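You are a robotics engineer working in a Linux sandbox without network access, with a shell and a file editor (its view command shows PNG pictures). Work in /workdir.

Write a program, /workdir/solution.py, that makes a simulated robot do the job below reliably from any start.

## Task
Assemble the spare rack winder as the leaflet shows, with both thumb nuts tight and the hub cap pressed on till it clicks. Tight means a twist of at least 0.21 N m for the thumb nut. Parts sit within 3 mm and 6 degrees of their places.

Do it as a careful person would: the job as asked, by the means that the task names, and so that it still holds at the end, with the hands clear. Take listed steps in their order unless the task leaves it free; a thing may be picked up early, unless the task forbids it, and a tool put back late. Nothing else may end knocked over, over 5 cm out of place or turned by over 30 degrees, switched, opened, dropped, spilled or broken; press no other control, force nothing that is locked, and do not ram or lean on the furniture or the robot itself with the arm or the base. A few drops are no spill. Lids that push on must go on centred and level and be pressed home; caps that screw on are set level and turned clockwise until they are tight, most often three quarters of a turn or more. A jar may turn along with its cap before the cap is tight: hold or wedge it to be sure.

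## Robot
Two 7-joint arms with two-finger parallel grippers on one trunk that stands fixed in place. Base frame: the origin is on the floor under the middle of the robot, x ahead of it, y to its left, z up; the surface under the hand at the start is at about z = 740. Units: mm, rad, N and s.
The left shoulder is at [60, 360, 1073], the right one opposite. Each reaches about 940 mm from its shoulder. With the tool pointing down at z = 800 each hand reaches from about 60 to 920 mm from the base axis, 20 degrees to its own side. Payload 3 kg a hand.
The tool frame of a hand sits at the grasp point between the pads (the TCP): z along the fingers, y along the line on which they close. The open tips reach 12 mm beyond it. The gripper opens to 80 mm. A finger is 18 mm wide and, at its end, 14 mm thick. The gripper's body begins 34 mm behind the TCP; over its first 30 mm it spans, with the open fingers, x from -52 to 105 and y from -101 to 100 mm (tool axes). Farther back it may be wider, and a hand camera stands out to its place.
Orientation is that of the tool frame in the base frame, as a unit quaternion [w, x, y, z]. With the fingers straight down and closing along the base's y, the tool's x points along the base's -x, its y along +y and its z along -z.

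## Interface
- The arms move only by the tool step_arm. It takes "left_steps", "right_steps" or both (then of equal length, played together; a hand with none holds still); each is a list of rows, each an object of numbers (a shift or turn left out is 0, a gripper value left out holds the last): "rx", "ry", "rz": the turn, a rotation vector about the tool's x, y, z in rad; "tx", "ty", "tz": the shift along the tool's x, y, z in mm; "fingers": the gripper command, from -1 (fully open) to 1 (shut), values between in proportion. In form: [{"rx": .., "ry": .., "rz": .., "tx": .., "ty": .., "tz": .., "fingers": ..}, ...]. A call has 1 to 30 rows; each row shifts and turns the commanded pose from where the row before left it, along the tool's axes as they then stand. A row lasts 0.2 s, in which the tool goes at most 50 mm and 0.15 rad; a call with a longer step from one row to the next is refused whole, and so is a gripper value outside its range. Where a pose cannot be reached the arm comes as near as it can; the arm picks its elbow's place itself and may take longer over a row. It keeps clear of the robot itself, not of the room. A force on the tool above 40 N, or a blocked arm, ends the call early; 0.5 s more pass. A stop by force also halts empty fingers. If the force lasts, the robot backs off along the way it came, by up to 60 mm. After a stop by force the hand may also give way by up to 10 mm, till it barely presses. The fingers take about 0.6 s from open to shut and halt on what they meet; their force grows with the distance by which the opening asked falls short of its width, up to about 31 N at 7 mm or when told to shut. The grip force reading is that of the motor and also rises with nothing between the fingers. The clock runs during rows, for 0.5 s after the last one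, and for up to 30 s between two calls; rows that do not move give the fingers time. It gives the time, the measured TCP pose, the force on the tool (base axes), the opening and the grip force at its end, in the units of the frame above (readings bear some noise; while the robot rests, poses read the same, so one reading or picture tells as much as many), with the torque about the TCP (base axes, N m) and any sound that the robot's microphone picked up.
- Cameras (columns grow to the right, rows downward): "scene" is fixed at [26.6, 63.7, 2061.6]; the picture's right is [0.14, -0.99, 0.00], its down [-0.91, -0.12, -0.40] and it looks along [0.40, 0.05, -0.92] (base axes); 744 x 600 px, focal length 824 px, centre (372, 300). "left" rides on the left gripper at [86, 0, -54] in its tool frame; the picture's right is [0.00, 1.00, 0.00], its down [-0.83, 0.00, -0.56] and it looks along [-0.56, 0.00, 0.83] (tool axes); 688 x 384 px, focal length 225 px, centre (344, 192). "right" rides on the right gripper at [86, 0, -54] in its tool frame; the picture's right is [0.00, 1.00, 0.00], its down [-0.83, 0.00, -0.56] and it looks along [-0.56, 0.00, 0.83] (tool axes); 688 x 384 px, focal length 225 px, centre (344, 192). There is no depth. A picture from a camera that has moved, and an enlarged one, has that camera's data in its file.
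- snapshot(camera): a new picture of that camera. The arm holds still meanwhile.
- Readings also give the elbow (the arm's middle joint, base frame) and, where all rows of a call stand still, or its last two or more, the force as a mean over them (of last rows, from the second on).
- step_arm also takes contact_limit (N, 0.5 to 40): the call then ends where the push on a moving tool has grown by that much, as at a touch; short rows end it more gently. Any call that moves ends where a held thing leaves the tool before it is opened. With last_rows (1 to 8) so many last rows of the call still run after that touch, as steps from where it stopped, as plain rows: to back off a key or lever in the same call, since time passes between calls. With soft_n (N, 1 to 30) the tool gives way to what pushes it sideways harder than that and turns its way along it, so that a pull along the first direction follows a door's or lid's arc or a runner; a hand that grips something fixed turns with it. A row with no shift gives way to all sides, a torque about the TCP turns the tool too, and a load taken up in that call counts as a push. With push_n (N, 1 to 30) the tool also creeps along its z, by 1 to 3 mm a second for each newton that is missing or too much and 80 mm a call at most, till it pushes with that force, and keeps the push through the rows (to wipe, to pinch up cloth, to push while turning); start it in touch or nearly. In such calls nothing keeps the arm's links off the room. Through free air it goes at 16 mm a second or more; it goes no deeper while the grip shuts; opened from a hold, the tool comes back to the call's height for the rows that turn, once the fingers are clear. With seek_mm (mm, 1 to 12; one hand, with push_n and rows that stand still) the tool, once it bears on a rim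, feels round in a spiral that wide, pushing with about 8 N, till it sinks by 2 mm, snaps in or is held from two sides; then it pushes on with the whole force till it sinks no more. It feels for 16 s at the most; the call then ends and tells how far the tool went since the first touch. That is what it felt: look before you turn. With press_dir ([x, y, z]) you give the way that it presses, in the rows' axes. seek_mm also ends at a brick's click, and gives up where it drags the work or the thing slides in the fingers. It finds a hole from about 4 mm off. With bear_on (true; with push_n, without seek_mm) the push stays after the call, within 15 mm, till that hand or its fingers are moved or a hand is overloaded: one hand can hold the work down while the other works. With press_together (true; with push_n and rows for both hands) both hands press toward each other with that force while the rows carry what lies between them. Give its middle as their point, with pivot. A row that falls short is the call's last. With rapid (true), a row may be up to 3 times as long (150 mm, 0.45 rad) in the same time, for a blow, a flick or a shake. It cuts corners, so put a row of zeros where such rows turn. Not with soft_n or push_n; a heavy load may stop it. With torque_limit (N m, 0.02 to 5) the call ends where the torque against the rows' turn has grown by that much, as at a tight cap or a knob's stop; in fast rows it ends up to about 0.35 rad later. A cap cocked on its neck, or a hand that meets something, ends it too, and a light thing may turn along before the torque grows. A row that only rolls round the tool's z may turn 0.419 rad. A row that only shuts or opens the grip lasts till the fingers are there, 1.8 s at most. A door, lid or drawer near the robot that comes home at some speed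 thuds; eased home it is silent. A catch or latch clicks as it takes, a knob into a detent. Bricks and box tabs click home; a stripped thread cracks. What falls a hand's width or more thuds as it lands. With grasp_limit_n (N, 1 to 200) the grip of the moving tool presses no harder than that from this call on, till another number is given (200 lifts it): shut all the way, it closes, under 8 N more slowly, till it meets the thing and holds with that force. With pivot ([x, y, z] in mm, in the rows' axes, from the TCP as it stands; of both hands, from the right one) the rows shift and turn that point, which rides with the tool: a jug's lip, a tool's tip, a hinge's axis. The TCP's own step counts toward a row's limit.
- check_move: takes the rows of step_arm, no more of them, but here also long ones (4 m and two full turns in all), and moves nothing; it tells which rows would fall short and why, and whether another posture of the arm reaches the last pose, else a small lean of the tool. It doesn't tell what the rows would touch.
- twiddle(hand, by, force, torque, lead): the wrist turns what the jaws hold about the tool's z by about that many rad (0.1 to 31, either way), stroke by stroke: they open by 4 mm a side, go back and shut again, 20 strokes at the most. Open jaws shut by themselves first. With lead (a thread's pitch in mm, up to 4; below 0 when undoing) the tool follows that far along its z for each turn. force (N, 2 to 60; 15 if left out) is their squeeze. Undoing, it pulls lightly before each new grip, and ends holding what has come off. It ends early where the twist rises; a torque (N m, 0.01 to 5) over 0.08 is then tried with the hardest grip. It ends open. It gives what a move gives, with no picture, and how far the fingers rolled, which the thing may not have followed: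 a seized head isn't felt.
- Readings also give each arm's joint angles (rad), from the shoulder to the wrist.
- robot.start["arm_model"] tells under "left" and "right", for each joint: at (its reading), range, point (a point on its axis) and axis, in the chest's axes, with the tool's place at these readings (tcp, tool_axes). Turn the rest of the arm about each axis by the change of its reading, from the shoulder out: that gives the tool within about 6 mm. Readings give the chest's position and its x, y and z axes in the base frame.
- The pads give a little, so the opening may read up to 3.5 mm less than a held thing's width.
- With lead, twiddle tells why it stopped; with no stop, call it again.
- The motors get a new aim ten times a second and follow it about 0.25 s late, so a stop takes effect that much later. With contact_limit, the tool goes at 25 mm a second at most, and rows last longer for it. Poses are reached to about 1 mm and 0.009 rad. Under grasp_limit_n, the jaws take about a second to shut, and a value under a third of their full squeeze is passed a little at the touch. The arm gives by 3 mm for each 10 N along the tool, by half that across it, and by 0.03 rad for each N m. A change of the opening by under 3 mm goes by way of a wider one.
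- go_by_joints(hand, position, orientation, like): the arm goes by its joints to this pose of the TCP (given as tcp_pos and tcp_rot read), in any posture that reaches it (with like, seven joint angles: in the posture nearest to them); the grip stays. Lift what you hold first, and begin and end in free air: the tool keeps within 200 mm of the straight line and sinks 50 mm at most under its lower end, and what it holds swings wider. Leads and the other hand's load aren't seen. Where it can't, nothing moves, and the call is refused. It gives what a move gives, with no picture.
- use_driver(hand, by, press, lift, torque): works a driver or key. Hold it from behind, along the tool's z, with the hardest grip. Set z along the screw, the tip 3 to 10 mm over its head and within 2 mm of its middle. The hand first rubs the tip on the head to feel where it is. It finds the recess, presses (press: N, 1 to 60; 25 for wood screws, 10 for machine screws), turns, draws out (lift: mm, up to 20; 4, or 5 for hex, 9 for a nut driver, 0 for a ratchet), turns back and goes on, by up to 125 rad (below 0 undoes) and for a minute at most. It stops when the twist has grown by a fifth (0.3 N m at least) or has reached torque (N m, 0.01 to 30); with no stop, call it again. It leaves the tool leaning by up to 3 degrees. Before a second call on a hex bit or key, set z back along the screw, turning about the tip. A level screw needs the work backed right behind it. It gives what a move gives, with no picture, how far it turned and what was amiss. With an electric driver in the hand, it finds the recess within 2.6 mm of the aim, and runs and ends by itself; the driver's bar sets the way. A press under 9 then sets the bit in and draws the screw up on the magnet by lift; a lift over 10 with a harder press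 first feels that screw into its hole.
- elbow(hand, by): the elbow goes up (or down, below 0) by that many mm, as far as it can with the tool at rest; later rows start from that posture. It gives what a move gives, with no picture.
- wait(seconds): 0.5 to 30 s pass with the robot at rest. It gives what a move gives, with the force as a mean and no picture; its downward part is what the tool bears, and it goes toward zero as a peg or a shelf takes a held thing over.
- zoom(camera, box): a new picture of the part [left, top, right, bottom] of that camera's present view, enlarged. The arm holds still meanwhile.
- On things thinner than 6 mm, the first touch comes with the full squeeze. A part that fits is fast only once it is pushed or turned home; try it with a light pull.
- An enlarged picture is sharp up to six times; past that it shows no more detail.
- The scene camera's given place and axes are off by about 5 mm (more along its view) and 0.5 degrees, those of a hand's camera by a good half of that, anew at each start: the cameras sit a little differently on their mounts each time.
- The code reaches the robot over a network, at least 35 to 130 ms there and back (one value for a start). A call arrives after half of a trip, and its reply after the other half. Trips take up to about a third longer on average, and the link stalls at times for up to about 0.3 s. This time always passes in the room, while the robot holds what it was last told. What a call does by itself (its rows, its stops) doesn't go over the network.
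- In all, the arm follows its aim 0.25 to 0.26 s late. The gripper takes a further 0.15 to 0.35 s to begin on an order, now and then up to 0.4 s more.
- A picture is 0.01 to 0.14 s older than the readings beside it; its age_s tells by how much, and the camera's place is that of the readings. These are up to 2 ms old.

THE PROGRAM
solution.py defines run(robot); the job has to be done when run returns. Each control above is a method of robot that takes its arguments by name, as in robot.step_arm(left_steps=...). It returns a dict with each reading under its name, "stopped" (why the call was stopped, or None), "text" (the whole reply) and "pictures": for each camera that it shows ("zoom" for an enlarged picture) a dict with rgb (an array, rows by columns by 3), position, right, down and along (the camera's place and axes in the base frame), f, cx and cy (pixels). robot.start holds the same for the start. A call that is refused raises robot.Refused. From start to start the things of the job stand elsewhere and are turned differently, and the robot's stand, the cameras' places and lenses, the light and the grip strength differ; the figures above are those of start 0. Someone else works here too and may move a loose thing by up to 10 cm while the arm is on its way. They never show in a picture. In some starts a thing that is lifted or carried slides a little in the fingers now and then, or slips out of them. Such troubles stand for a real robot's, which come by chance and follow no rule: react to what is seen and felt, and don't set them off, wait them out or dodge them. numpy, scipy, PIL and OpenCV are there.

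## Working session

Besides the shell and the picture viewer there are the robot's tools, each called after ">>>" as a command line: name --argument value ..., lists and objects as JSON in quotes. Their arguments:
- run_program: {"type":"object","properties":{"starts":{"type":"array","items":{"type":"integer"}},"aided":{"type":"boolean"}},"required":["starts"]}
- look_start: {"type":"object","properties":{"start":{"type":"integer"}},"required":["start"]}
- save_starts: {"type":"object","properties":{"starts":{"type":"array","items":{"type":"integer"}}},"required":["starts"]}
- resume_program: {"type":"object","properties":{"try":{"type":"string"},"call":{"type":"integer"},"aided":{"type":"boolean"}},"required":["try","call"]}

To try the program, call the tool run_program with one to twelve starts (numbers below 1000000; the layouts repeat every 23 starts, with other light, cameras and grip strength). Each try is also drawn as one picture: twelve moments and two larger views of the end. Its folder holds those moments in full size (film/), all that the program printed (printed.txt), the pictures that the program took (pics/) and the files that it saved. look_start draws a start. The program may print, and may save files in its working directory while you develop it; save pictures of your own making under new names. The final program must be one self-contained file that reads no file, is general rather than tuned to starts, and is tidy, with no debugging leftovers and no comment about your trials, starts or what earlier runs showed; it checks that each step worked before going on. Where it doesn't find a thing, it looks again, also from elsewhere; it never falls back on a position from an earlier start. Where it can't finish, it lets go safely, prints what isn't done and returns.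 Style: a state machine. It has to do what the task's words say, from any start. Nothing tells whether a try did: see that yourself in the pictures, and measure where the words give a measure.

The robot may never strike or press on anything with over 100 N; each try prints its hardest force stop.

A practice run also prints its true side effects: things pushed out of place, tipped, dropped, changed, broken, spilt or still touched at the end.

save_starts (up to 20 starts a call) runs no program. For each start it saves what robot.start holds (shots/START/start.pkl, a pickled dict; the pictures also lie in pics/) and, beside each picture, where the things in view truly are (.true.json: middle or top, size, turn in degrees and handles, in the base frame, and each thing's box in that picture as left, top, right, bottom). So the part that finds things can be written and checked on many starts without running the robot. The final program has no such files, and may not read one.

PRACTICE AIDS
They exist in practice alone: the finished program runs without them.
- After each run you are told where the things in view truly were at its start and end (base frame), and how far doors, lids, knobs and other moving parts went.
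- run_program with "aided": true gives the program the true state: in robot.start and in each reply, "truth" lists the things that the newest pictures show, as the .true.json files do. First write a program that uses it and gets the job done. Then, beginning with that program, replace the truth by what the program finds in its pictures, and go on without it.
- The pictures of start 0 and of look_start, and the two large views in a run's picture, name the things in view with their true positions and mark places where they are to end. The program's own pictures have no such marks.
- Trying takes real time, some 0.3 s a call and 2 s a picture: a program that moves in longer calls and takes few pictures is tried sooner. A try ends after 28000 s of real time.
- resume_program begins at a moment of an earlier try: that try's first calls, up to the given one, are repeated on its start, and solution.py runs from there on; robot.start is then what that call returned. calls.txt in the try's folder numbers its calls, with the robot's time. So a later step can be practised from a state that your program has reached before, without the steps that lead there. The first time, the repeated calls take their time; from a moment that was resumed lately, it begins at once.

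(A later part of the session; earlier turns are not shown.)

```bash
cd /workdir && cat src/j_job.py
```

```text
# --------------------------------------------------------------------------
# The state machine
# --------------------------------------------------------------------------

State = Enum("State", "FIND_PLATE CALIBRATE SURVEY CHOOSE INSPECT PLAN MAKE_ROOM GRASP CARRY ALIGN INSERT PRESS "
                      "RELEASE SET_DOWN CHECK SCREW TIGHTEN ADJUST RELOCATE ADVANCE RECOVER LET_GO FINISH DONE")
LOOK_ALIKES = {K_NUT: (K_NUT, K_SMALL), K_SMALL: (K_SMALL, K_NUT)}
AIMED_TORQUE, TIGHT_TORQUE = 0.32, 0.25  # N m, with a margin over the 0.21 asked for
PRESS_FORCE = 28.0
STROKE = 124.0
PATIENCE = 90


class Job:
    """Each state is a method that does its work and returns the next state."""

    def __init__(self, robot):
        self.link = Link(robot)
        self.arms = [Arm(self.link, "left"), Arm(self.link, "right")]
        self.bench = Bench()
        self.agenda = list(AGENDA)
        self.done = set()       # steps that were seen to be right
        self.fastened = set()   # steps whose nut was felt tight, or whose cap was heard to click
        self.errands = []       # (step, kind) for each part that was moved for the sake of a step
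        self.views = []         # views that are kept for the next state
        self.thing = self.grip = self.placing = self.trouble = None
        self.holding = self.clamped = self.relocated = self.surveyed = False
        self.begin_step()

    def begin_step(self):
        self.visits = dict.fromkeys(State, 0)
        self.shunned, self.refuted, self.pushed = [], [], []
        self.gate, self.slipped = 0, False

    @property
    def step(self):
        return self.agenda[0]

    def run(self, state=State.FIND_PLATE):
        while state is not State.DONE:
            self.visits[state] += 1
            weary = sum(self.visits.values()) > PATIENCE or self.visits[State.SURVEY] > 6
            if weary and state not in (State.ADVANCE, State.FINISH):
                state = State.FINISH if self.visits[State.LET_GO] else State.LET_GO
                self.visits[State.LET_GO] += 1
            state = self.perform(state)
        for step in dict.fromkeys(AGENDA):
            if step not in self.done:
                print(f"Not done: {step}.")

    def perform(self, state):
        try:
            return getattr(self, state.name.lower())()
        except (Trouble, ArithmeticError, ValueError, IndexError, cv2.error) as trouble:
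            print(f"{state.name.lower()}: {trouble}")
            self.trouble = trouble
            return State.DONE if state is State.FINISH else State.RECOVER

    # Helpers

    def use(self, arm):
        """Makes an arm the working one, with the other out of its way."""
        for other in self.arms:
            if other is not arm:
                self.arm = other
                other.park(self.bench.chart())
        self.arm = arm
        return arm

    def arms_in_turn(self):
        for arm in sorted(self.arms, key=lambda arm: arm is not self.arm):
            yield self.use(arm)

    def handier_arm(self, point):
        return self.use(min(self.arms, key=lambda arm: max(arm.stretch(hand_down(point)), 660) - (arm is self.arm)))

    def snapshot_from(self, tool, held=()):
        """A whole picture from a pose, or from the nearest one that is safe and within reach."""
        arm, chart = self.arm, self.bench.chart()
        while arm.stretch(tool) > 690:
            tool = pose(20 * unit((arm.shoulder - tool[:3, 3]) * (1, 1, 0))) @ tool
        arm.travel(arm.above(tool, chart, FULLY_OPEN), chart, None if held else FULLY_OPEN)
        return arm.snapshot([(shape, arm.tool @ where) for shape, where in held])

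    def view_of(self, body, margin, slant, earlier=(), others=(), apart=35):
        """An enlarged view of a body from a good viewpoint."""
        (shape, where), chart = body, self.bench.chart()
        point = apply(where, shape.centre)
        radius = np.linalg.norm((apply(where, shape.corners) - point)[:, :2], axis=1).max() + 4
        self.arm.travel(self.arm.viewpoint(point, radius, chart, slant, earlier, apart), chart, FULLY_OPEN)
        return self.arm.look(shape, where, margin, others)

    def watch_plate(self, others=()):
        """Brings the wall plate's pose up to date. Tells whether it was seen, now or just before from elsewhere."""
        view = self.arm.look(PLATE, self.bench.plate, 8, self.bench.bodies()[1:] + list(others))
        where, match = follow_plate(self.bench.plate, [view])
        seen = match > 0.3 and not is_hidden(PLATE, where, view)
        if seen:
            self.bench.plate = where
        known, self.relocated = seen or self.relocated, False
        return known

    def watch_held(self):
        """Brings the held part's pose in the hand up to date."""
        arm, kind = self.arm, self.step.kind
        if abs(arm.opening - self.grip.hold.width + 1) > 5:
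            raise Trouble(f"the {kind.name} is no longer in the fingers")
        view = arm.look(kind.shape, arm.tool @ self.grip.held, 25 if kind is K_CRANK else 12)
        self.thing = follow_held(kind, self.grip, view)
        self.carry_as(inverse(arm.tool) @ self.thing.where)

    def carry_as(self, held):
        self.grip = self.grip._replace(held=held)
        self.arm.load = apply(held, self.step.kind.shape.sample)

    def come_down(self, tool, limit):
        """Comes down to a pose from straight above; tells whether it got there without a touch of so many newtons."""
        arm = self.arm
        arm.settle(raised(tool, arm.tool[2, 3] - tool[2, 3]))
        arm.lower(arm.tool[2, 3] - tool[2, 3], limit)
        return arm.tool[2, 3] <= tool[2, 3] + 3

    def close_on(self, tool, hold):
        """Comes down on a part and grips it; tells whether it is held as it should be."""
        arm, opening = self.arm, self.arm.opening
        self.clamped = True
        if not self.come_down(tool, 6):
            return False
        arm.grip(0)
        if -5 < arm.opening - hold.width < 3:
            return True
        arm.grip(opening)
        return False

    def withdraw(self, opening):
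        """Opens the fingers and takes the hand clear of everything: back from the part if it leans, then up."""
        arm, chart = self.arm, self.bench.chart()
        if arm.opening < opening - 2:
            arm.grip(opening)
        if self.clamped and tilt_of(-arm.tool[:3, 2]) > 28:
            back = arm.tool @ shift(z=-22)
            arm.go(raised(back, max(chart.under_hand(arm, back, TIGHT), 0)), stride=8)
        arm.load, self.holding, self.clamped = np.zeros((0, 3)), False, False
        arm.rise(arm.above(arm.tool, chart, opening, 20)[2, 3] - arm.tool[2, 3])

    def way(self, start, tool, opening, chart):
        """The poses on the way from a start over the bench and down to a tool pose."""
        return self.arm.route(start, tool, chart, opening) + [tool]

    def run_errand(self, thing):
        """Puts the moving of a loose thing ahead of the present step."""
        print(f"The {thing.kind.name} is moved to a free spot first.")
        self.errands.append((self.step, thing.kind))
        self.agenda.insert(0, Errand(thing))
        self.begin_step()
        return State.CHOOSE

    def movable_near(self, point):
        """The loose things near a point that may yet be moved for the sake of the present step."""
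        if isinstance(self.step, Errand):
            return []
        return [thing for thing in self.bench.neighbours(point, 140)
                if thing is not self.thing and (self.step, thing.kind) not in self.errands]

    # Getting to know the bench

    def find_plate(self):
        """Looks down on the middle of the bench with both hands, from other places each time."""
        offset = 45 * turn(EZ, 140 * self.visits[State.FIND_PLATE])[:3, 0] * (self.visits[State.FIND_PLATE] > 1)
        self.bench.plate, self.views = None, []
        for arm in self.arms_in_turn():
            views = [self.snapshot_from(hand_down(offset + (560, y * arm.side, 960))) for y in (270, 90)]
            arm.camera.learn_wood(views)
            self.views += views
        scan = Scan(self.views)
        plates = [plate for plate in sightings(K_PLATE, K_PLATE.rests[0], scan, out_of_reach()) if plate.likeness > 0.5]
        if not plates:
            return State.FIND_PLATE
        self.bench.plate = lying_flat(likeliest(plates).where)
        self.bench.adopt(scan)
        return State.CALIBRATE

    def calibrate(self):
        """Fits both cameras' mounts on the wall plate, trying it both ways round."""
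        plate, cameras = self.bench.plate, [arm.camera for arm in self.arms]
        views = [view for view in self.views if view.shows(apply(plate, PLATE.sample)).mean() > 0.6]
        for _ in self.arms_in_turn():
            own = []
            for _ in range(3):
                own.append(self.view_of((PLATE, plate), 15, 38, own, apart=42))
            views += own
        given, results = [camera.mount for camera in cameras], []
        for half_turn in (0, 180):
            where = calibrate(PLATE, plate @ turn(EZ, half_turn), views, (10, 10, 8, 8, 6, 6, 4, 4, 3, 2, 1.5, 1, 1, 0.7))
            matches = [agreement(PLATE, where, [view]) for view in views]
            results.append((np.mean(matches), min(matches), where, [camera.mount for camera in cameras]))
            for camera, mount in zip(cameras, given):
                camera.mount = mount
        mean, worst, self.bench.plate, mounts = max(results, key=by_cost)
        self.views = []
        if mean < 0.45 or worst < 0.25:
            return State.FIND_PLATE
        for camera, mount in zip(cameras, mounts):
            camera.mount, camera.calibrated = mount, True
        return State.SURVEY

    def survey(self):
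        """Sweeps the bench with both cameras and recognises the parts that are still needed."""
        bench, again = self.bench, self.visits[State.SURVEY] - 1
        x, y = bench.plate[:2, 3] + (15, 50) * turn(EZ, 140 * again)[:2, 0] * (again > 0)
        near = [hand_down((min(x - 110, 520), y, 945), pitch=25)] * 3
        far = [hand_down((x + 50, y, 935))] * 3
        views = []
        for arm in self.arms_in_turn():
            own = [self.snapshot_from(shift(y=arm.side * out) @ tool)
                   for tool, out in zip(far + near, (110, 340, 560, 560, 340, 110))]
            arm.camera.learn_wood(own)
            views += own
        for view in views:
            view.blockers += bench.winder()[1:]
        scan, wanted = Scan(views), [step.kind for step in set(AGENDA) - set(bench.mounted)]
        taken = scan.furniture & ~footprint(PLATE, bench.plate, 30) | out_of_reach()
        for shape, where in bench.winder()[1:] * (again % 2 == 0) + [thing.body for thing in self.refuted]:
            taken |= footprint(shape, where)
        self.refuted = self.refuted[-2:] * (again % 3 != 2)
        bench.loose = recognise(wanted, scan, taken, bench.loose)
        bench.adopt(scan)
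        self.surveyed = len(bench.loose) == len(wanted) or again > 0
        return State.CHOOSE

    def relocate(self):
        """Looks for the wall plate from higher up and from both sides, since it does not show where it was."""
        bench, arm, views = self.bench, self.arm, []
        arm.rise(TABLE + 200 - arm.tool[2, 3])
        middle = arm.tool if self.holding else hand_down(bench.plate[:3, 3] + (-90, 0, 220))
        for sideways in (-70, 70):
            tool = pose(sideways * unit(middle[:3, 1] * (1, 1, 0))) @ middle
            held = [(self.step.kind.plain, self.grip.held)] if self.holding else []
            views.append(self.snapshot_from(tool, held))
        where, _ = follow_plate(bench.plate, views, span=120)
        for view in views:
            view.blockers += [(step.kind.plain, where @ place) for step, place in bench.mounted.items()]
        where, match = follow_plate(where, views)
        if match < 0.3 and self.visits[State.RELOCATE] % 3:
            return State.RELOCATE
        if match < 0.3:
            raise Trouble("the wall plate does not show")
        bench.plate, self.relocated = where, True
        bench.clear(PLATE, where, 10)
        return State.CARRY if self.holding else State.CHOOSE

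    # Fetching a part

    def choose(self):
        """Picks the part for the step, after moving away any other that it would put out of reach."""
        bench, step = self.bench, self.step
        if step in bench.mounted:
            return State.CHECK
        things = [thing for thing in bench.loose if thing.kind is step.kind]
        things = things or [thing for thing in bench.loose
                            if thing.kind in LOOK_ALIKES.get(step.kind, ()) and not thing.examined]
        if not (things and self.surveyed):
            return State.SURVEY
        self.thing = max(things, key=lambda thing: step.preference(bench.plate, thing))
        for body in step.bodies(bench.plate):
            for thing in self.movable_near(apply(body[1], body[0].centre)):
                level = straightened(thing, 15)
                later = hardship(self.arms, level, bench, [thing, self.thing], [body])
                harder = later > 100 and hardship(self.arms, level, bench, [thing]) < min(later - 40, 200)
                if harder or is_under(thing, [body]):
                    return self.run_errand(thing)
        return State.INSPECT

    def inspect(self):
        """Looks closely at the chosen thing from two sides, or from three when in doubt."""
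        bench, thing, views = self.bench, self.thing, []
        self.handier_arm(thing.centre)
        for slant in (20, 45, 35):
            views.append(self.view_of(thing.body, 16, slant, views, bench.bodies(without=[thing])))
            if len(views) > 1:
                seen = likeliest(examine(kind, thing, bench.floor[cells(thing.centre)], views)
                                 for kind in LOOK_ALIKES.get(thing.kind, [thing.kind]))
                if not 0.35 < seen.likeness < 0.62:
                    break
        bench.loose.remove(thing)
        if seen.likeness < 0.5:
            print(f"The {thing.kind.name} is not where it seemed to be.")
            self.refuted.append(thing)
            return State.SURVEY
        self.thing = straightened(seen, 6)
        if seen.kind is self.step.kind and self.step.offset(bench.plate, self.thing.where) < 3:
            bench.mounted[self.step] = inverse(bench.plate) @ self.thing.where
            return State.CHECK
        bench.loose.append(self.thing)
        bench.clear(*self.thing.body, 10)
        return State.PLAN if seen.kind is self.step.kind else State.CHOOSE

    def plan(self):
        """Finds the cheapest grasp and placing that the robot says it can reach."""
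        if len(self.shunned) >= 3 or is_under(self.thing, self.bench.winder()[1:]):
            return State.MAKE_ROOM
        chart, failed = self.bench.chart(), []
        options = grasps(self.arms, self.thing, chart, self.bench.chart(without=[self.thing]), self.shunned)
< truncated lines 305-355 >
...self.visits[State.GRASP] % 3:
            print(f"The {thing.kind.name} does not show under the hand.")
            return State.INSPECT
        where = seen.where if seen.likeness >= 0.5 else thing.where
        tool = pose((where @ inverse(grip.held))[:3, 3], grip.tool[:3, :3])
        if not self.close_on(tool, grip.hold):
            print(f"The fingers did not close on the {thing.kind.name}.")
            self.shunned.append((arm, grip.tool))
            self.withdraw(0)
            return State.INSPECT
        bench.loose.remove(thing)
        held = inverse(arm.tool) @ where
        self.carry_as(shift(y=-apply(held, grip.hold.point)[1]) @ held)
        self.holding, self.clamped = True, False
        arm.rise(arm.above(arm.tool, bench.chart(), arm.opening, 40)[2, 3] - arm.tool[2, 3])
        return State.CARRY

    def carry(self):
        """Sees how the part lies in the fingers and takes it over its post, or else over a free spot."""
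        bench, arm, step = self.bench, self.arm, self.step
        self.watch_held()
        chart, grip = bench.chart(), self.grip._replace(tool=arm.tool)
        for find in (lambda: mountings(grip, step, bench.plate, chart) * (self.gate >= 0),
                     lambda: set_downs(grip, step.kind, bench.free_spots(self.arms), chart)):
            for self.placing in sorted(find(), key=by_cost)[:8]:
                if arm.can_follow(self.way(arm.tool, self.placing.tool, arm.opening, chart)):
                    arm.travel(arm.above(self.placing.tool, chart, arm.opening, 20), chart)
                    self.gate = 0
                    return State.ALIGN if self.placing.step else State.SET_DOWN
        raise Stuck(f"there is nowhere to put the {step.kind.name}")

    def set_down(self):
        """Lowers the held part onto the bench, to be taken again in a better way."""
        arm = self.arm
        self.watch_held()
        arm.lower(arm.tool[2, 3] - self.placing.tool[2, 3] + 1, 4)
        self.thing = Thing(self.step.kind, arm.tool @ self.grip.held)
        self.bench.loose.append(self.thing)
        self.clamped = True
        self.withdraw(release_opening(self.grip.hold) + 6)
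        self.shunned = []
        return State.ADVANCE if isinstance(self.step, Errand) else State.INSPECT

    # Putting it on

    def align(self):
        """Brings the part's bore just over the next tip, by sight of the part and of the wall plate."""
        bench, arm, step = self.bench, self.arm, self.step
        self.watch_held()
        if not self.watch_plate([self.thing.body]) and self.gate == 0:
            return State.RELOCATE
        part = self.thing.where
        goal = raised(bench.plate @ step.place @ turn(EZ, self.placing.spin), step.gates[self.gate] + 3 - step.seat)
        correction = swing(part[:3, 2], EZ)
        spin = 0 if step.kind.round else wrap(heading(goal[:3, 0]) - heading((correction @ part)[:3, 0]))
        tilt = angle_between(part[:3, 2], EZ)
        if tilt > 8 or abs(spin) > 10 or np.linalg.norm((goal - part)[:2, 3]) > 15:
            return State.CARRY
        if tilt < (1 if step.kind is K_COVER else 2):
            correction = np.eye(4)
        tool = pose(goal[:3, 3]) @ turn(EZ, spin) @ correction @ pose(-part[:3, 3]) @ arm.tool
        height = arm.tool[2, 3] - tool[2, 3]
        if height > 12:
            arm.go(raised(tool, height))
            if arm.lower(height, 6):
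                raise Trouble("the hand met something on its way down")
        arm.settle(tool)
        return State.INSERT

    def insert(self):
        """Lowers the part over the tip. If it lands on the tip, the hand looks, feels round and looks again."""
        arm, step, tip = self.arm, self.step, TABLE + self.step.gates[self.gate]

        def bottom():
            return (arm.tool @ self.grip.held)[2, 3]

        def centred(slack):
            self.watch_held()
            self.watch_plate([self.thing.body])
            return step.offset(self.bench.plate, self.thing.where) < slack

        last = self.gate == len(step.gates) - 1
        aim = (self.placing.tool @ self.grip.held)[2, 3] if last else TABLE + step.gates[self.gate + 1] + 4
        aim += 2.7 * (step is CAP_STEP)
        engaged, on = max(tip - 8, aim + 2.5), True
        if arm.lower(bottom() - aim, 10):
            on = centred(3)
            if on and bottom() > engaged:
                arm.seek()
                arm.rise(aim - bottom() if step.kind is not K_NUT else 0)
                on = centred(5)
            on = on and bottom() < engaged
        if arm.opening < self.grip.hold.width - 6:
            raise Trouble(f"the {step.kind.name} is no longer in the fingers")
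        if not on:
            print(f"The {step.kind.name} did not go on.")
            arm.rise(tip + 10 - bottom())
            self.gate = -1 if self.visits[State.INSERT] % 5 == 0 else self.gate
            return State.CARRY if self.gate < 0 else State.ALIGN
        if not last:
            self.gate += 1
            return State.ALIGN
        self.bench.mounted[step] = inverse(self.bench.plate) @ arm.tool @ self.grip.held
        arm.load, self.holding, self.clamped = np.zeros((0, 3)), False, True
        return State.PRESS if step is CAP_STEP else State.RELEASE

    def press(self):
        """Presses the gripped cap down, a millimetre at a time, until it is heard to click."""
        arm, rest = self.arm, self.arm.read("force")[2]
        for _ in range(20):
            arm.go(raised(arm.tool, -1))
            if re.search(r"heard:.*(snap|click)", self.link.now["text"]):
                self.fastened.add(self.step)
                break
            if arm.read("force")[2] > PRESS_FORCE + min(rest, 0) + 3 * (self.visits[State.PRESS] - 1):
                break
        return State.RELEASE

    def release(self):
        self.withdraw(release_opening(self.grip.hold))
        return State.CHECK

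    def check(self):
        """Measures by sight where the step's part sits, and decides what it still needs."""
        bench, step, views = self.bench, self.step, []
        low = bench.plate @ step.place @ turn(EZ, heading(bench.mounted[step][:3, 0]) - (step.spin or 0))
        self.handier_arm(low[:3, 3])
        for slant in (40, 30, 50):
            views.append(self.view_of((step.kind.plain, low), 22, slant, views, bench.winder(without=[step])))
            if len(views) == 1 and not self.watch_plate():
                return State.RELOCATE
            seen = follow_mounted(step, bench.plate, views)
            place = inverse(bench.plate) @ seen.where
            high = place[2, 3] - step.seat
            askew = 0 if step.spin is None else wrap(heading(place[:3, 0]) - step.spin)
            expected = step.kind is K_NUT and step not in self.fastened or high < 1.8
            if seen.likeness > 0.4 and (expected or len(views) > 1):
                break
        if seen.likeness < (0.33 if self.slipped else 0.22):
            print(f"The {step} does not show.")
            if step in self.done:
                return State.ADVANCE
            del bench.mounted[step]
            return State.SURVEY
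        bench.mounted[step] = place
        self.done.discard(step)
        if step.kind is K_NUT:
            return State.ADVANCE if step in self.fastened and high < 1.8 else State.SCREW
        if high > 1.8 or abs(askew) > 3 or step is CAP_STEP and step not in self.fastened:
            return State.ADJUST
        return State.ADVANCE

    def adjust(self):
        """Grips the part on its post, turns it toward its place (a round one just a little), and pushes it down."""
        bench, step = self.bench, self.step
        place = bench.mounted[step]
        thing = Thing(step.kind, bench.plate @ place)
        angle = 13.0 if step.spin is None else np.clip(wrap(step.spin - heading(place[:3, 0])), -95, 95)
        sweep = np.array([about(thing.where[:3, 3], turn(EZ, a)) for a in np.linspace(0, angle, int(abs(angle) / 5) + 2)])
        chart, around, options = bench.chart(), bench.chart(without=[step]), []
        capped = step is CRANK_STEP and CAP_STEP in bench.mounted
        candidates = grasps(self.arms, thing, chart, around, self.shunned)
        for grasp in distinct([grasp for grasp in candidates if grasp.hold.point[0] > 60 or not capped], 15)[:400]:
            arm, tools = grasp.arm, sweep @ grasp.tool
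            lift = around.lift(arm, tools, finger_points(grasp.opening), TIGHT)
            if lift.max() < 0.5 and np.ptp(arm.twist(tools)) < 180:
                options.append((grasp.cost + arm.strain(tools).max() + 5 * (arm is not self.arm), grasp, -lift[-1]))
        for cost, grasp, room in sorted(options, key=by_cost)[:8]:
            arm = self.use(grasp.arm)
            way = self.way(arm.tool, grasp.tool, grasp.opening, chart) + list(sweep @ grasp.tool)
            if cost < np.inf and arm.can_follow(way):
                break
        else:
            raise Stuck(f"there is no way to take hold of the {step}")
        self.grip = grasp
        arm.travel(arm.above(grasp.tool, chart, grasp.opening, 25), chart, grasp.opening)
        if not self.close_on(grasp.tool, grasp.hold):
            self.shunned.append((arm, grasp.tool))
            self.withdraw(0)
            return State.CHECK
        if step is CAP_STEP:
            return State.PRESS
        arm.play(rows_through(sweep @ arm.tool, 10, 0.1) + [PAUSE], contact_limit=8)
        if place[2, 3] > step.seat + 1.8:
            arm.lower(min(place[2, 3] - step.seat + 1, room), 10)
        bench.mounted[step] = place @ turn(EZ, angle)
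        return State.RELEASE

    # The thumb nuts

    def over_nut(self, yaw):
        nut = self.bench.plate @ self.bench.mounted[self.step]
        hold = HOLDS[K_NUT][0]
        return hand_down(nut[:3, 3] + (hold.at + hold.depth) * EZ, heading(self.bench.plate[:3, 0]) + yaw)

    def screw(self):
        """Runs the nut down its stud, stroke by stroke, till it resists. The fingers stay clear of the shaft."""
        bench, step, hold = self.bench, self.step, HOLDS[K_NUT][0]
        self.fastened.discard(step)
        strokes = [(arm.strain(np.array([self.over_nut(middle + a) for a in (STROKE / 2, 0, -STROKE / 2)])).sum()
                    + 5 * (arm is not self.arm), arm, middle) for arm in self.arms for middle in (0, 180)]
        cost, arm, middle = min(strokes, key=by_cost)
        if cost == np.inf:
            raise Stuck(f"the {step} is out of reach")
        self.use(arm)
        first, opening, chart = middle + STROKE / 2, hold.width + 13, bench.chart()
        self.grip = Grasp(0, arm, self.over_nut(first), opening, hold, 0, None)
        arm.travel(arm.above(self.over_nut(first), chart, opening, 25), chart, opening)
        if not self.watch_plate():
            return State.RELOCATE
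        if not self.close_on(self.over_nut(first), hold):
            return State.RELEASE
        for stroke in range(36):
            height = bench.mounted[step][2, 3]
            count = 6 if height > step.seat + 1.3 else 12
            rows = [{"rz": float(np.radians(STROKE) / count), "tz": 0.43 / count}] * count
            push = [{"tz": 1.0}] * int(height > THREAD_START - 1)
            resisted = arm.play([fingers_row(0)] + push + rows, torque_limit=0.12)
            back = np.radians(arm.twist(arm.tool) - arm.twist(self.over_nut(first)))
            count = int(abs(back) / 0.37) + 1
            arm.play([fingers_row(opening)] + [{"rz": float(back / count)}] * count + [{"tz": -1.0}] * len(push) + [PAUSE])
            bench.mounted[step] = raised(bench.mounted[step], -0.43)
            if resisted or stroke % 2 == 0:
                self.watch_nut()
                arm.settle(self.over_nut(first))
            if resisted:
                return State.TIGHTEN
        raise Trouble(f"the {step} does not run down")

    def watch_nut(self):
        bench, step = self.bench, self.step
        if not self.watch_plate():
            raise Trouble("the wall plate is not where it was")
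        view = self.arm.look(NUT, bench.plate @ bench.mounted[step], 8)
        height = (inverse(bench.plate) @ follow_mounted(step, bench.plate, [view]).where)[2, 3]
        expected = bench.mounted[step][2, 3]
        bench.mounted[step] = raised(step.place, np.clip(height, expected - 1, expected + 1.5) - step.seat)

    def tighten(self):
        """Turns on in small steps, reading the twist at the wrist. The pads slip over the nut's lobes at last."""
        arm, torques, peak = self.arm, [], 0.0
        arm.grip(0)
        while peak < AIMED_TORQUE and len(torques) < 45:
            arm.play([{"rz": 0.04}])
            torques.append(arm.read("wrist_torque")[2])
            peak = max(peak, sum(torques[-3:]) / 3)
        if peak > TIGHT_TORQUE:
            self.fastened.add(self.step)
        return State.RELEASE

    # Going on, and what to do about trouble

    def advance(self):
        step = self.agenda.pop(0)
        if step in AGENDA and step not in self.done:
            print(f"In place: {step}.")
            self.done.add(step)
        self.begin_step()
        return State.CHOOSE if self.agenda else State.FINISH

    def recover(self):
        """Gets the hand clear, and works out from the fingers whether a part is still held."""
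        bench, arm, step = self.bench, self.arm, self.step
        self.link.call("wait", seconds=1)
        if self.holding and arm.opening < self.grip.hold.width - 6:
            print(f"The {step.kind.name} has slipped out of the fingers.")
            self.holding, self.slipped, self.surveyed = False, True, False
            if step.offset(bench.plate, arm.tool @ self.grip.held) < 15:
                bench.mounted[step] = step.place
        if self.holding:
            arm.rise(arm.above(arm.tool, bench.chart(), arm.opening, 25)[2, 3] - arm.tool[2, 3])
        else:
            self.withdraw(release_opening(self.grip.hold) if self.clamped else 0)
        if isinstance(self.trouble, Stuck):
            self.trouble = None
            arm.unwind()
        if self.holding:
            return State.CARRY
        if isinstance(step, Errand) and self.visits[State.RECOVER] > 1:
            return State.ADVANCE
        return State.CHOOSE if arm.camera.calibrated else State.FIND_PLATE

    def let_go(self):
        """Gives up: a held part is put on the bench, and the hand is taken clear."""
        if self.holding:
            self.gate = -1
            if self.carry() is State.SET_DOWN:
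                self.set_down()
        else:
            self.withdraw(release_opening(self.grip.hold) if self.clamped else 0)
        return State.ADVANCE if isinstance(self.step, Errand) and not self.holding else State.FINISH

    def finish(self):
        if self.holding:
            self.arm.lower(self.arm.tool[2, 3] - TABLE, 4)
            self.withdraw(release_opening(self.grip.hold))
        self.use(self.arm).park(self.bench.chart())
        return State.DONE


def run(robot):
    Job(robot).run()
```

View /workdir/runs/022_start116/film.png

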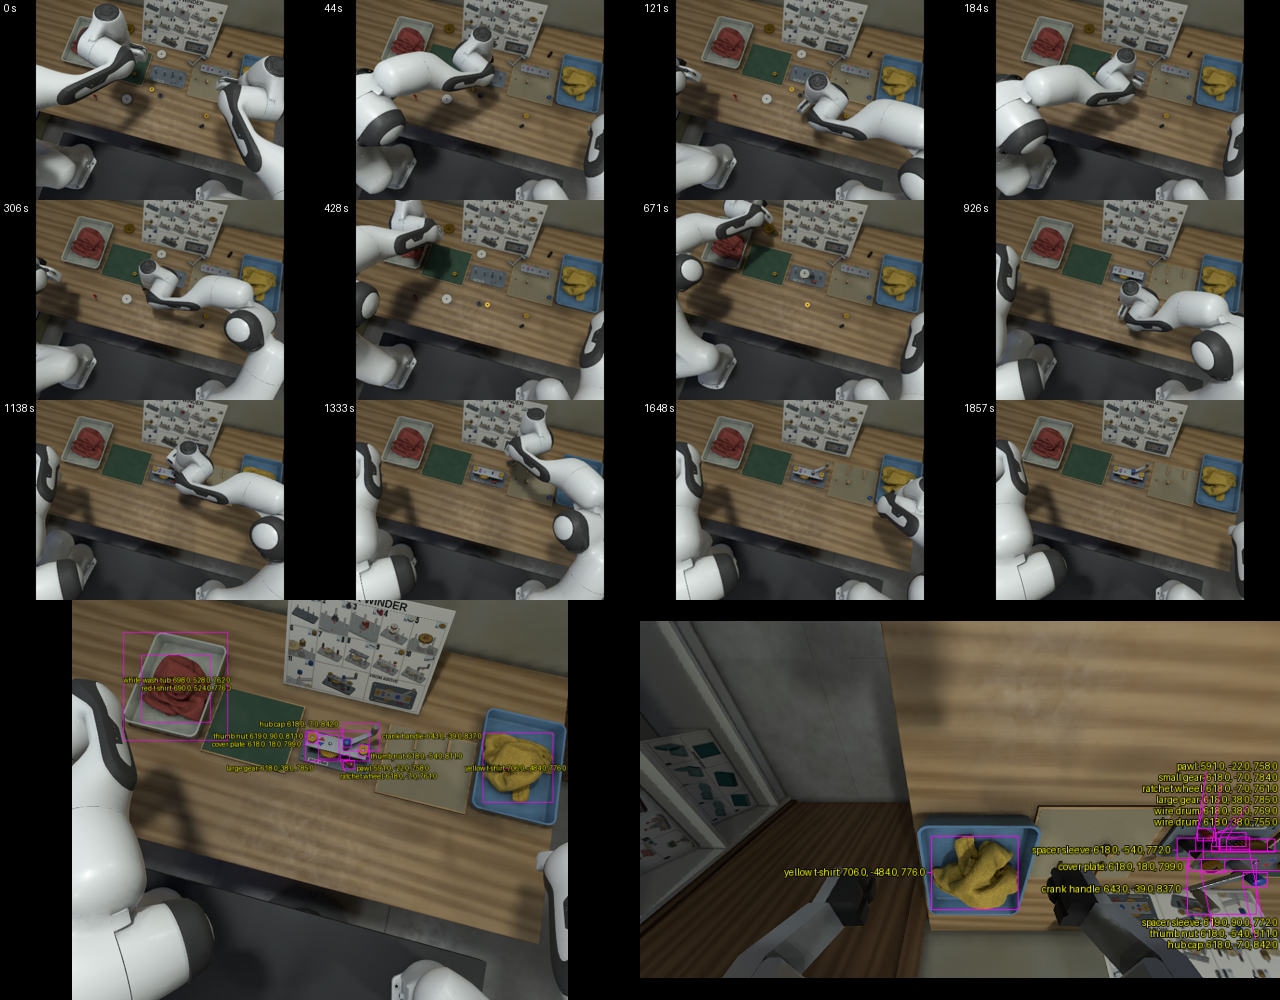

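```bash
cd /workdir && cp -r src old/src_022 && sed -n 300,358p src/j_job.py; grep -n -i "force" runs/022_start134/log.txt | cut -c1-260 | head; cat lg.sh
```

```text
        """Finds the cheapest grasp and placing that the robot says it can reach."""
        if len(self.shunned) >= 3 or is_under(self.thing, self.bench.winder()[1:]):
            return State.MAKE_ROOM
        chart, failed = self.bench.chart(), []
        options = grasps(self.arms, self.thing, chart, self.bench.chart(without=[self.thing]), self.shunned)
        options = sorted((grasp._replace(cost=grasp.cost + 5 * (grasp.arm is not self.arm)) for grasp in options),
                         key=by_cost)
        for _, grasp, placing in plans(options, self.step, self.bench, self.arms) if options else ():
            if len(failed) > 15:
                break
            if any(arm is grasp.arm and max(turn_between(a, grasp.tool), turn_between(b, placing.tool)) < 25
                   for arm, a, b in failed):
                continue
            arm = self.use(grasp.arm)
            if arm.can_follow(self.way(arm.tool, grasp.tool, grasp.opening, chart)
                              + self.way(grasp.tool, placing.tool, grasp.opening, chart)):
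                self.grip, self.thing.where = grasp, grasp.tool @ grasp.held
                return State.GRASP
            failed.append((arm, grasp.tool, placing.tool))
        return State.MAKE_ROOM

    def make_room(self):
        """For a part that can't be gripped: moves a loose neighbour away, or else pushes it with the shut fingers."""
        bench, thing, chart = self.bench, self.thing, self.bench.chart()
        self.shunned = []
        now = min(hardship(self.arms, thing, bench, [thing]), 200)
        for other in self.movable_near(thing.centre):
            if (hardship(self.arms, thing, bench, [thing, other]) < now - 40
                    and hardship(self.arms, straightened(other, 15), bench, [other]) < 150):
                return self.run_errand(other)
        for nudge in nudges(self.arms, thing, bench, self.pushed)[:8]:
            arm = self.use(nudge.arm)
            if arm.can_follow(self.way(arm.tool, nudge.tool, 0, chart) + [pose(nudge.way) @ nudge.tool]):
                break
        else:
            bench.clear(*thing.body, 25)
            raise Stuck(f"there is no way to take the {thing.kind.name}")
        print(f"The {thing.kind.name} is pushed to where it can be gripped.")
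        direction = unit(nudge.way)
        self.pushed.append(direction)
        arm.travel(arm.above(nudge.tool, chart, 0, 25), chart, 0)
        if self.come_down(nudge.tool, 4):
            arm.go(pose(nudge.way) @ arm.tool, stride=5, contact_limit=8)
            gone = (arm.tool - nudge.tool)[:3, 3] @ direction
            thing.where = pose(max(gone - nudge.gap, 0) * direction) @ thing.where
            arm.go(pose(-min(gone, 5) * direction) @ arm.tool)
        self.withdraw(0)
        return State.INSPECT

    def grasp(self):
        """Checks from above that the part is still there, then grips and lifts it."""
        bench, arm, grip, thing = self.bench, self.arm, self.grip, self.thing
        chart = bench.chart()
        arm.travel(arm.above(grip.tool, chart, grip.opening, 25), chart, grip.opening)
        seen = follow_loose(thing, arm.look(*thing.body, 10, bench.bodies(without=[thing])))
        if seen.likeness < 0.5 and self.visits[State.GRASP] % 3:
            print(f"The {thing.kind.name} does not show under the hand.")
            return State.INSPECT
        where = seen.where if seen.likeness >= 0.5 else thing.where
66:    stop: stopped in row 15 (left hand): the force on the tool passed its limit at 40 N (the readings are from after the [586.7  22.4 772.7] [-0.1 -0.6  0.1]
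73:    stop: stopped in row 7 (left hand): the force on the tool changed by as much as was asked; the commanded pose now li [584.9  21.5 773.4] [-0.1  0.6  0. ]
119:    stop: stopped in row 3 (left hand): the force on the tool changed by as much as was asked; the commanded pose now li [618.   90.7 820.6] [-0.5 -0.1  0.2]
195:    stop: stopped in row 6 (left hand): the force on the tool changed by as much as was asked; the commanded pose now li [611.5 153.4 847.3] [ 0.6  0.8 -0.4]
221:    stop: stopped in row 6 (right hand): the force on the tool changed by as much as was asked; the commanded pose now l [612.2   8.4 847.6] [0.7 0.3 0.2]
295:    stop: stopped in row 3 (right hand): the force on the tool changed by as much as was asked; the commanded pose now l [611.9 152.4 829.1] [-0.3 -0.1  1.9]
363:    stop: stopped in row 4 (left hand): the force on the tool changed by as much as was asked; the commanded pose now li [611.7  12.3 828.3] [-0.1  0.1  0. ]
#!/bin/bash
# lg.sh run from to
awk -v a=$2 -v b=${3:-9999} '/^[0-9]/{n=$1} n>=a&&n<=b' runs/$1/log.txt | grep -v "settle\|ADVANCE\|CHOOSE\|In place\|RELEASE" | sed 's/ call.*t=/ t=/; s/ real.*//; s/stopped in row \([0-9]*\) ([a-z]* hand): \(.\{20\}\).*\(\[.*\[\)/r\1 \2 \3/; s/  */ /g; s/ [0-9.]*s$//' | cut -c1-${W:-170}
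```

```bash
cd /workdir && sed -n 35,85p runs/022_start134/log.txt | cut -c1-250; echo; grep -n "did not close" runs/022_start136/log.txt runs/022_start116/log.txt
```

```text
17 GRASP [pawl on the pin] call 85 t=190 real 488
    loose p88 [ 0.1 -0. ] L-0.01
  >> The pawl does not show under the hand.
18 INSPECT [pawl on the pin] call 88 t=204 real 496
    examine p92 pawl [480.2 279.5 756.6] t91 y70.3 off 5.5 L0.01 2.5s
  >> The pawl is not where it seemed to be.
19 SURVEY [pawl on the pin] call 92 t=214 real 516
    found 123s plate [ 713 -190] t1 0.98, gear [567 245] t1 1.08, drum [702 280] t2 1.31, drum [406 465] t1 1.34, cap [ 526 -170] t22 0.94, nut [531 -43] t5 1.27, nut [475  73] t2 1.27, gear [714 124] t8 0.94, sleeve [ 508 -358] t1 1.16, sleeve [439 
20 CHOOSE [pawl on the pin] call 117 t=256 real 932
21 INSPECT [pawl on the pin] call 117 t=256 real 938
    examine p122 pawl [497.4 389.2 741. ] t[ 0.2 -0.3] y-66.6 off 0.8 L1.28 3.1s
22 PLAN [pawl on the pin] call 122 t=297 real 977
    grasp left c14 lean18 op30 h0 [499. 391. 763.] tilt18 tw95 st404
23 GRASP [pawl on the pin] call 123 t=297 real 984
    loose p126 [-0.3 -0.9] L1.33
    settle 1 [-0.4  0.   0.1] 0.1
24 CARRY [pawl on the pin] call 130 t=315 real 997
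    held p131 d [-0.1  0.2  0.3] r [-0.1  0.8 -0.3] L1.25 op12.5 2.2s
    placing c11 [585.  20. 780.] tilt17 tw-81 st510 part [587.8  20.3 759.3] t[-0. -0.] y69.8
25 ALIGN [pawl on the pin] call 134 t=327 real 1017
    held p135 d [-0.5 -0.1  0.8] r [ 0.2  1.4 -0.3] L1.24 op12.5 2.4s
    plate p136 moved [ 0.1 -0.2] yaw -90.15 m0.82
    settle 1 [-0.3  0.5  0.3] 0.4
26 INSERT [pawl on the pin] call 139 t=335 real 1038
    at [ 50.4 -29.3  18.8] t[ 0.6 -1.3] y159.6 F [-2.   2.1  0.5]
27 RELEASE [pawl on the pin] call 140 t=337 real 1040
28 CHECK [pawl on the pin] call 142 t=339 real 1043
    plate p145 moved [-0.   0.1] yaw -90.02 m0.77
    mounted p144 [ 50.  -30.    8.8] t[-0. -0.] y156.8 L1.23 0.8s
29 ADJUST [pawl on the pin] call 145 t=343 real 1049
    settle 2 [-0.4 -0.4 -0.3] 0.3
    stop: stopped in row 15 (left hand): the force on the tool passed its limit at 40 N (the readings are from after the [586.7  22.4 772.7] [-0.1 -0.6  0.1]
30 RELEASE [pawl on the pin] call 152 t=356 real 1062
31 CHECK [pawl on the pin] call 154 t=359 real 1064
    plate p157 moved [-0.2  1.4] yaw -90.57 m0.79
    mounted p156 [ 49.9 -30.    8.2] t[-0.1 -0. ] y165.0 L1.16 0.9s
32 ADJUST [pawl on the pin] call 157 t=361 real 1075
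    settle 3 [0.1 0.5 0.4] 0.3
    stop: stopped in row 7 (left hand): the force on the tool changed by as much as was asked; the commanded pose now li [584.9  21.5 773.4] [-0.1  0.6  0. ]
33 RELEASE [pawl on the pin] call 165 t=375 real 1092
34 CHECK [pawl on the pin] call 167 t=379 real 1095
    plate p170 moved [-0.   0.2] yaw -90.38 m0.77
    mounted p169 [ 50.  -30.    8.7] t[0.1 0. ] y157.9 L1.19 0.8s
35 ADVANCE [pawl on the pin] call 170 t=382 real 1104
  >> In place: pawl on the pin.
36 CHOOSE [wire drum on the axle] call 170 t=382 real 1104
37 INSPECT [wire drum on the axle] call 170 t=382 real 1106
    examine p174 wire drum [406.6 465.4 740.3] t[-0.1  0.3] y-0.5 off 0.3 L1.12 3.2s
38 PLAN [wire drum on the axle] call 174 t=391 real 1127
    grasp left c13 lean18 op70 h0 [408. 467. 756.] tilt18 tw66 st352
39 GRASP [wire drum on the axle] call 175 t=391 real 1133

runs/022_start136/log.txt:442:  >> The fingers did not close on the hub cap.
runs/022_start136/log.txt:451:  >> The fingers did not close on the hub cap.
runs/022_start116/log.txt:103:  >> The fingers did not close on the ratchet wheel.
runs/022_start116/log.txt:487:  >> The fingers did not close on the crank handle.
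runs/022_start116/log.txt:496:  >> The fingers did not close on the crank handle.
```

```bash
cd /workdir && cat src/g_arm.py
```

```text
# --------------------------------------------------------------------------
# The arms
# --------------------------------------------------------------------------

class Trouble(Exception):
    """Something did not go as planned."""


class Stuck(Trouble):
    """An arm did not get where it was sent."""


class Link:
    """The robot, with its latest readings."""

    def __init__(self, robot):
        self.robot, self.now = robot, robot.start

    def call(self, control, **arguments):
        try:
            reply = getattr(self.robot, control)(**arguments)
        except self.robot.Refused as refusal:
            raise Trouble(f"{control} was refused: {refusal}") from refusal
        if "left_tcp_pos" in reply:
            self.now = reply
        return reply


PAUSE = {"tx": 0.0}
FULLY_OPEN = 80.0


def fingers_row(opening):
    return {"fingers": float(np.clip(1 - 2 * opening / FULLY_OPEN, -1, 1))}


def rows_through(poses, stride, sweep=0.14):
    """Rows of at most stride (mm) and sweep (rad) through the poses; a repeated pose makes a pause."""
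    rows = []
    for here, there in zip(poses, poses[1:]):
        way, spin = (there - here)[:3, 3], to_rotvec(inverse(here) @ there)
        count = int(np.ceil(max(1, np.linalg.norm(way) / stride, np.linalg.norm(spin) / sweep)))
        for k in range(count):
            step = way @ here[:3, :3] @ from_rotvec(spin * k / count)
            rows.append(dict(zip(("tx", "ty", "tz", "rx", "ry", "rz"), (np.r_[step, spin] / count).tolist())))
    return rows


def dot(a, b):
    return (a * b).sum(-1)


def tilt_of(axes):
    return np.degrees(np.arccos(np.clip(axes[..., 2], -1, 1)))


class Arm:
    """One arm and its camera. `load` has the points of what it carries, in the tool frame."""

    def __init__(self, link, name):
        self.link, self.name = link, name
        self.side = 1 if name == "left" else -1
        self.shoulder = np.array([60.0, 360 * self.side, 1073])
        self.rest = hand_down((380, 520 * self.side, 1020))
        self.posture = self.read("joint angles").tolist()
        self.camera = Camera(link, name, self.tool)
        self.load = np.zeros((0, 3))

    def read(self, reading):
        return np.array(self.link.now[f"{self.name}_{reading}"], float)

    @property
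    def tool(self):
        return pose(self.read("tcp_pos"), Rotation.from_quat(np.roll(self.read("tcp_rot"), -1)).as_matrix())

    @property
    def opening(self):
        return float(self.read("opening"))

    # Reach, for any array of tool poses

    def wrist_offset(self, tools):
        """The point on the tool's axis beside the wrist, and the direction from there to the wrist."""
        z = tools[..., :3, 2]
        root = tools[..., :3, 3] - 215 * z
        back = unit((self.shoulder - root) * (1, 1, 0))
        return root, back - (z - EZ) * (dot(z, back) / (1 - z[..., 2] + 1e-9))[..., None]

    def wrist(self, tools):
        root, back = self.wrist_offset(tools)
        return root + 88 * back

    def stretch(self, tools):
        return np.linalg.norm(self.wrist(tools) - self.shoulder, axis=-1)

    def twist(self, tools):
        """About how far the last joint is from the middle of its range."""
        back = self.wrist_offset(tools)[1]
        return wrap(np.degrees(np.arctan2(dot(back, tools[..., :3, 1]), dot(back, tools[..., :3, 0]))) + 45 * self.side)

    def strain(self, tools):
        """A cost for awkward poses, infinite for those out of reach."""
        stretch, twist, tilt = self.stretch(tools), np.abs(self.twist(tools)), tilt_of(-tools[..., :3, 2])
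        cost = 0.4 * np.maximum(np.abs(stretch - 510) - 160, 0) + 0.25 * np.maximum(twist - 100, 0) + 0.15 * tilt
        return np.where((stretch > 708) | (stretch < 220) | (twist > 150) | (tilt > 65), np.inf, cost)

    def can_follow(self, poses):
        """Asks the robot whether it can go through the poses from where it is."""
        keep = np.unique(np.linspace(0, len(poses) - 1, 30).round().astype(int))
        rows = rows_through([self.tool] + [poses[k] for k in keep], np.inf, np.inf)
        try:
            return "every row is in reach" in self.link.call("check_move", **{f"{self.name}_steps": rows})
        except Trouble:
            return False

    # Paths

    def blend(self, start, goal, stride, sweep):
        """Poses on a straight line between two poses that keep the last joint within its range."""
        twists = self.twist(np.array([start, goal]))
        spin = np.abs(twists[1] - twists[0]) + 2 * angle_between(start[:3, 2], goal[:3, 2])
        count = int(max(np.linalg.norm((goal - start)[:3, 3]) / stride, np.radians(spin) / sweep)) + 2
        poses = []
        for between, twist in zip(np.linspace(start, goal, count), np.linspace(*twists, count)):
            tilted = pose(between[:3, 3]) @ swing(-EZ, unit(between[:3, 2])) @ hand_down((0, 0, 0))
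            poses.append(tilted @ turn(EZ, self.twist(tilted) - twist))
        return np.array(poses)

    def outline(self, *openings):
        return np.vstack([self.load] + [finger_points(opening) for opening in openings])

    def above(self, tool, chart, opening, least=0.0):
        """The pose straight over a tool pose from which the hand and its load may travel."""
        return raised(tool, max(least, chart.lift(self, tool, self.outline(opening), WIDE)))

    def route(self, start, goal, chart, opening):
        """The poses of a level way high over everything between two poses."""
        points = self.outline(self.opening, (self.opening + opening) / 2, opening)
        fine = self.blend(start, goal, 20, 0.1)
        low = TABLE + 70 - carried(fine, points)[..., 2].min(-1)
        cruise = (fine[:, 2, 3] + np.maximum(chart.lift(self, fine, points, WIDE), low)).max()
        poses = self.blend(start, goal, 40, 0.125)
        poses[:, 2, 3] = np.linspace(max(start[2, 3], cruise), max(goal[2, 3], cruise), len(poses))
        return list(poses)

    # Motion

    def play(self, rows, **options):
        """Runs rows and tells whether a limit among the options ended them early."""
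        for first in range(0, len(rows), 30):
            reply = self.link.call("step_arm", **{f"{self.name}_steps": rows[first:first + 30]}, **options)
            if reply["stopped"]:
                if not options:
                    raise Trouble(f"the {self.name} arm was stopped: {reply['stopped']}")
                return True
        return False

    def go(self, goal, stride=20, **options):
        return self.play(rows_through([self.tool, goal], stride) + [PAUSE], **options)

    def rise(self, height):
        if height > 1:
            self.go(raised(self.tool, height), stride=15)

    def lower(self, depth, limit):
        """Goes straight down, and tells whether a touch of that many newtons stopped it."""
        return depth > 0.5 and self.go(raised(self.tool, -depth), stride=5, contact_limit=limit)

    def travel(self, goal, chart, opening=None):
        """Goes up, across and down to a pose, setting the fingers on the way if an opening is given."""
        start = self.tool
        way = self.route(start, goal, chart, self.opening if opening is None else opening)
        rows = rows_through([start, way[0]], 25) + [PAUSE] if way[0][2, 3] > start[2, 3] + 1 else []
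        across = rows_through(way, 48, 0.145)
        if opening is not None:
            across[0].update(fingers_row(opening))
        down = [PAUSE] + rows_through([way[-1], goal], 25) if way[-1][2, 3] > goal[2, 3] + 1 else []
        self.play(rows + across + down + [PAUSE] * 2)
        if self.is_off(goal):
            self.go(goal)
        if self.is_off(goal):
            raise Stuck(f"the {self.name} arm fell short")

    def is_off(self, goal):
        return np.linalg.norm((goal - self.tool)[:3, 3]) > 8 or turn_between(goal, self.tool) > 4

    def settle(self, goal):
        """Closes in on a near pose. The arm answers to whole millimetres and half degrees."""
        for _ in range(4):
            tool = self.tool
            error, askew = (goal - tool)[:3, 3], turn_between(goal, tool) > 0.6
            error[np.abs(error) < (0.62, 0.62, 1.2)] = 0
            if not (askew or error.any()):
                return
            self.go(pose(tool[:3, 3] + error.round(), (goal if askew else tool)[:3, :3]))
        if self.is_off(goal):
            raise Stuck(f"the {self.name} arm fell short")

    def grip(self, opening):
        self.play([fingers_row(opening)])

    def seek(self):
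        """Feels round for the post with the held part bearing on its tip."""
        down = -EZ @ self.tool[:3, :3]
        self.play([PAUSE] * 3, push_n=6, seek_mm=4, press_dir=down.round(4).tolist())

    def park(self, chart):
        if self.is_off(self.rest):
            self.travel(self.rest, chart, FULLY_OPEN)

    def unwind(self):
        """Returns by the joints to the resting pose, in the posture that the arm began with."""
        self.rise(980 - self.tool[2, 3])
        quaternion = np.roll(Rotation.from_matrix(self.rest[:3, :3]).as_quat(), 1)
        self.link.call("go_by_joints", hand=self.name, position=self.rest[:3, 3].tolist(),
                       orientation=quaternion.tolist(), like=self.posture)

    # Sight

    def bodies(self):
        return hand_parts(self.tool, self.opening)

    def snapshot(self, others=()):
        return self.camera.snapshot(self.tool, self.bodies() + list(others))

    def look(self, shape, where, margin, others=()):
        return self.camera.zoom(self.tool, shape, where, margin, self.bodies() + list(others))

    def viewpoint(self, point, radius, chart, slant, earlier=(), apart=35):
        """The best pose to see a point from, at about a slant and at an angle apart from the earlier views."""
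        tools = []
        for yaw, pitch, lean in itertools.product(range(0, 360, 15), (0, -15), (15, 25, 35, 45, 52)):
            hand = hand_down((0, 0, 0), yaw, pitch)
            eye = point + 170 * (EZ - np.tan(np.radians(lean)) * turn(EZ, yaw)[:3, 0])
            tools.append(pose(eye - apply(hand, self.camera.mount[:3, 3])) @ hand)
        lift = np.maximum(chart.lift(self, np.array(tools), self.outline(FULLY_OPEN), WIDE), 0)
        tools = raised(tools, lift)
        eyes = (tools @ self.camera.mount)[:, :3, 3]
        lines = unit(eyes - point)
        cost = self.strain(tools) + 0.2 * lift + 0.5 * np.abs(tilt_of(lines) - slant)
        cost += chart.hides(point, radius, eyes) + 0.04 * np.abs(self.twist(tools) - self.twist(self.tool))
        for view in earlier:
            cost += 2 * np.maximum(apart - np.degrees(np.arccos(np.minimum(lines @ unit(view.eye - point), 1))), 0)
        if cost.min() == np.inf:
            raise Trouble(f"the {self.name} arm finds no place to look from")
        return tools[cost.argmin()]
```

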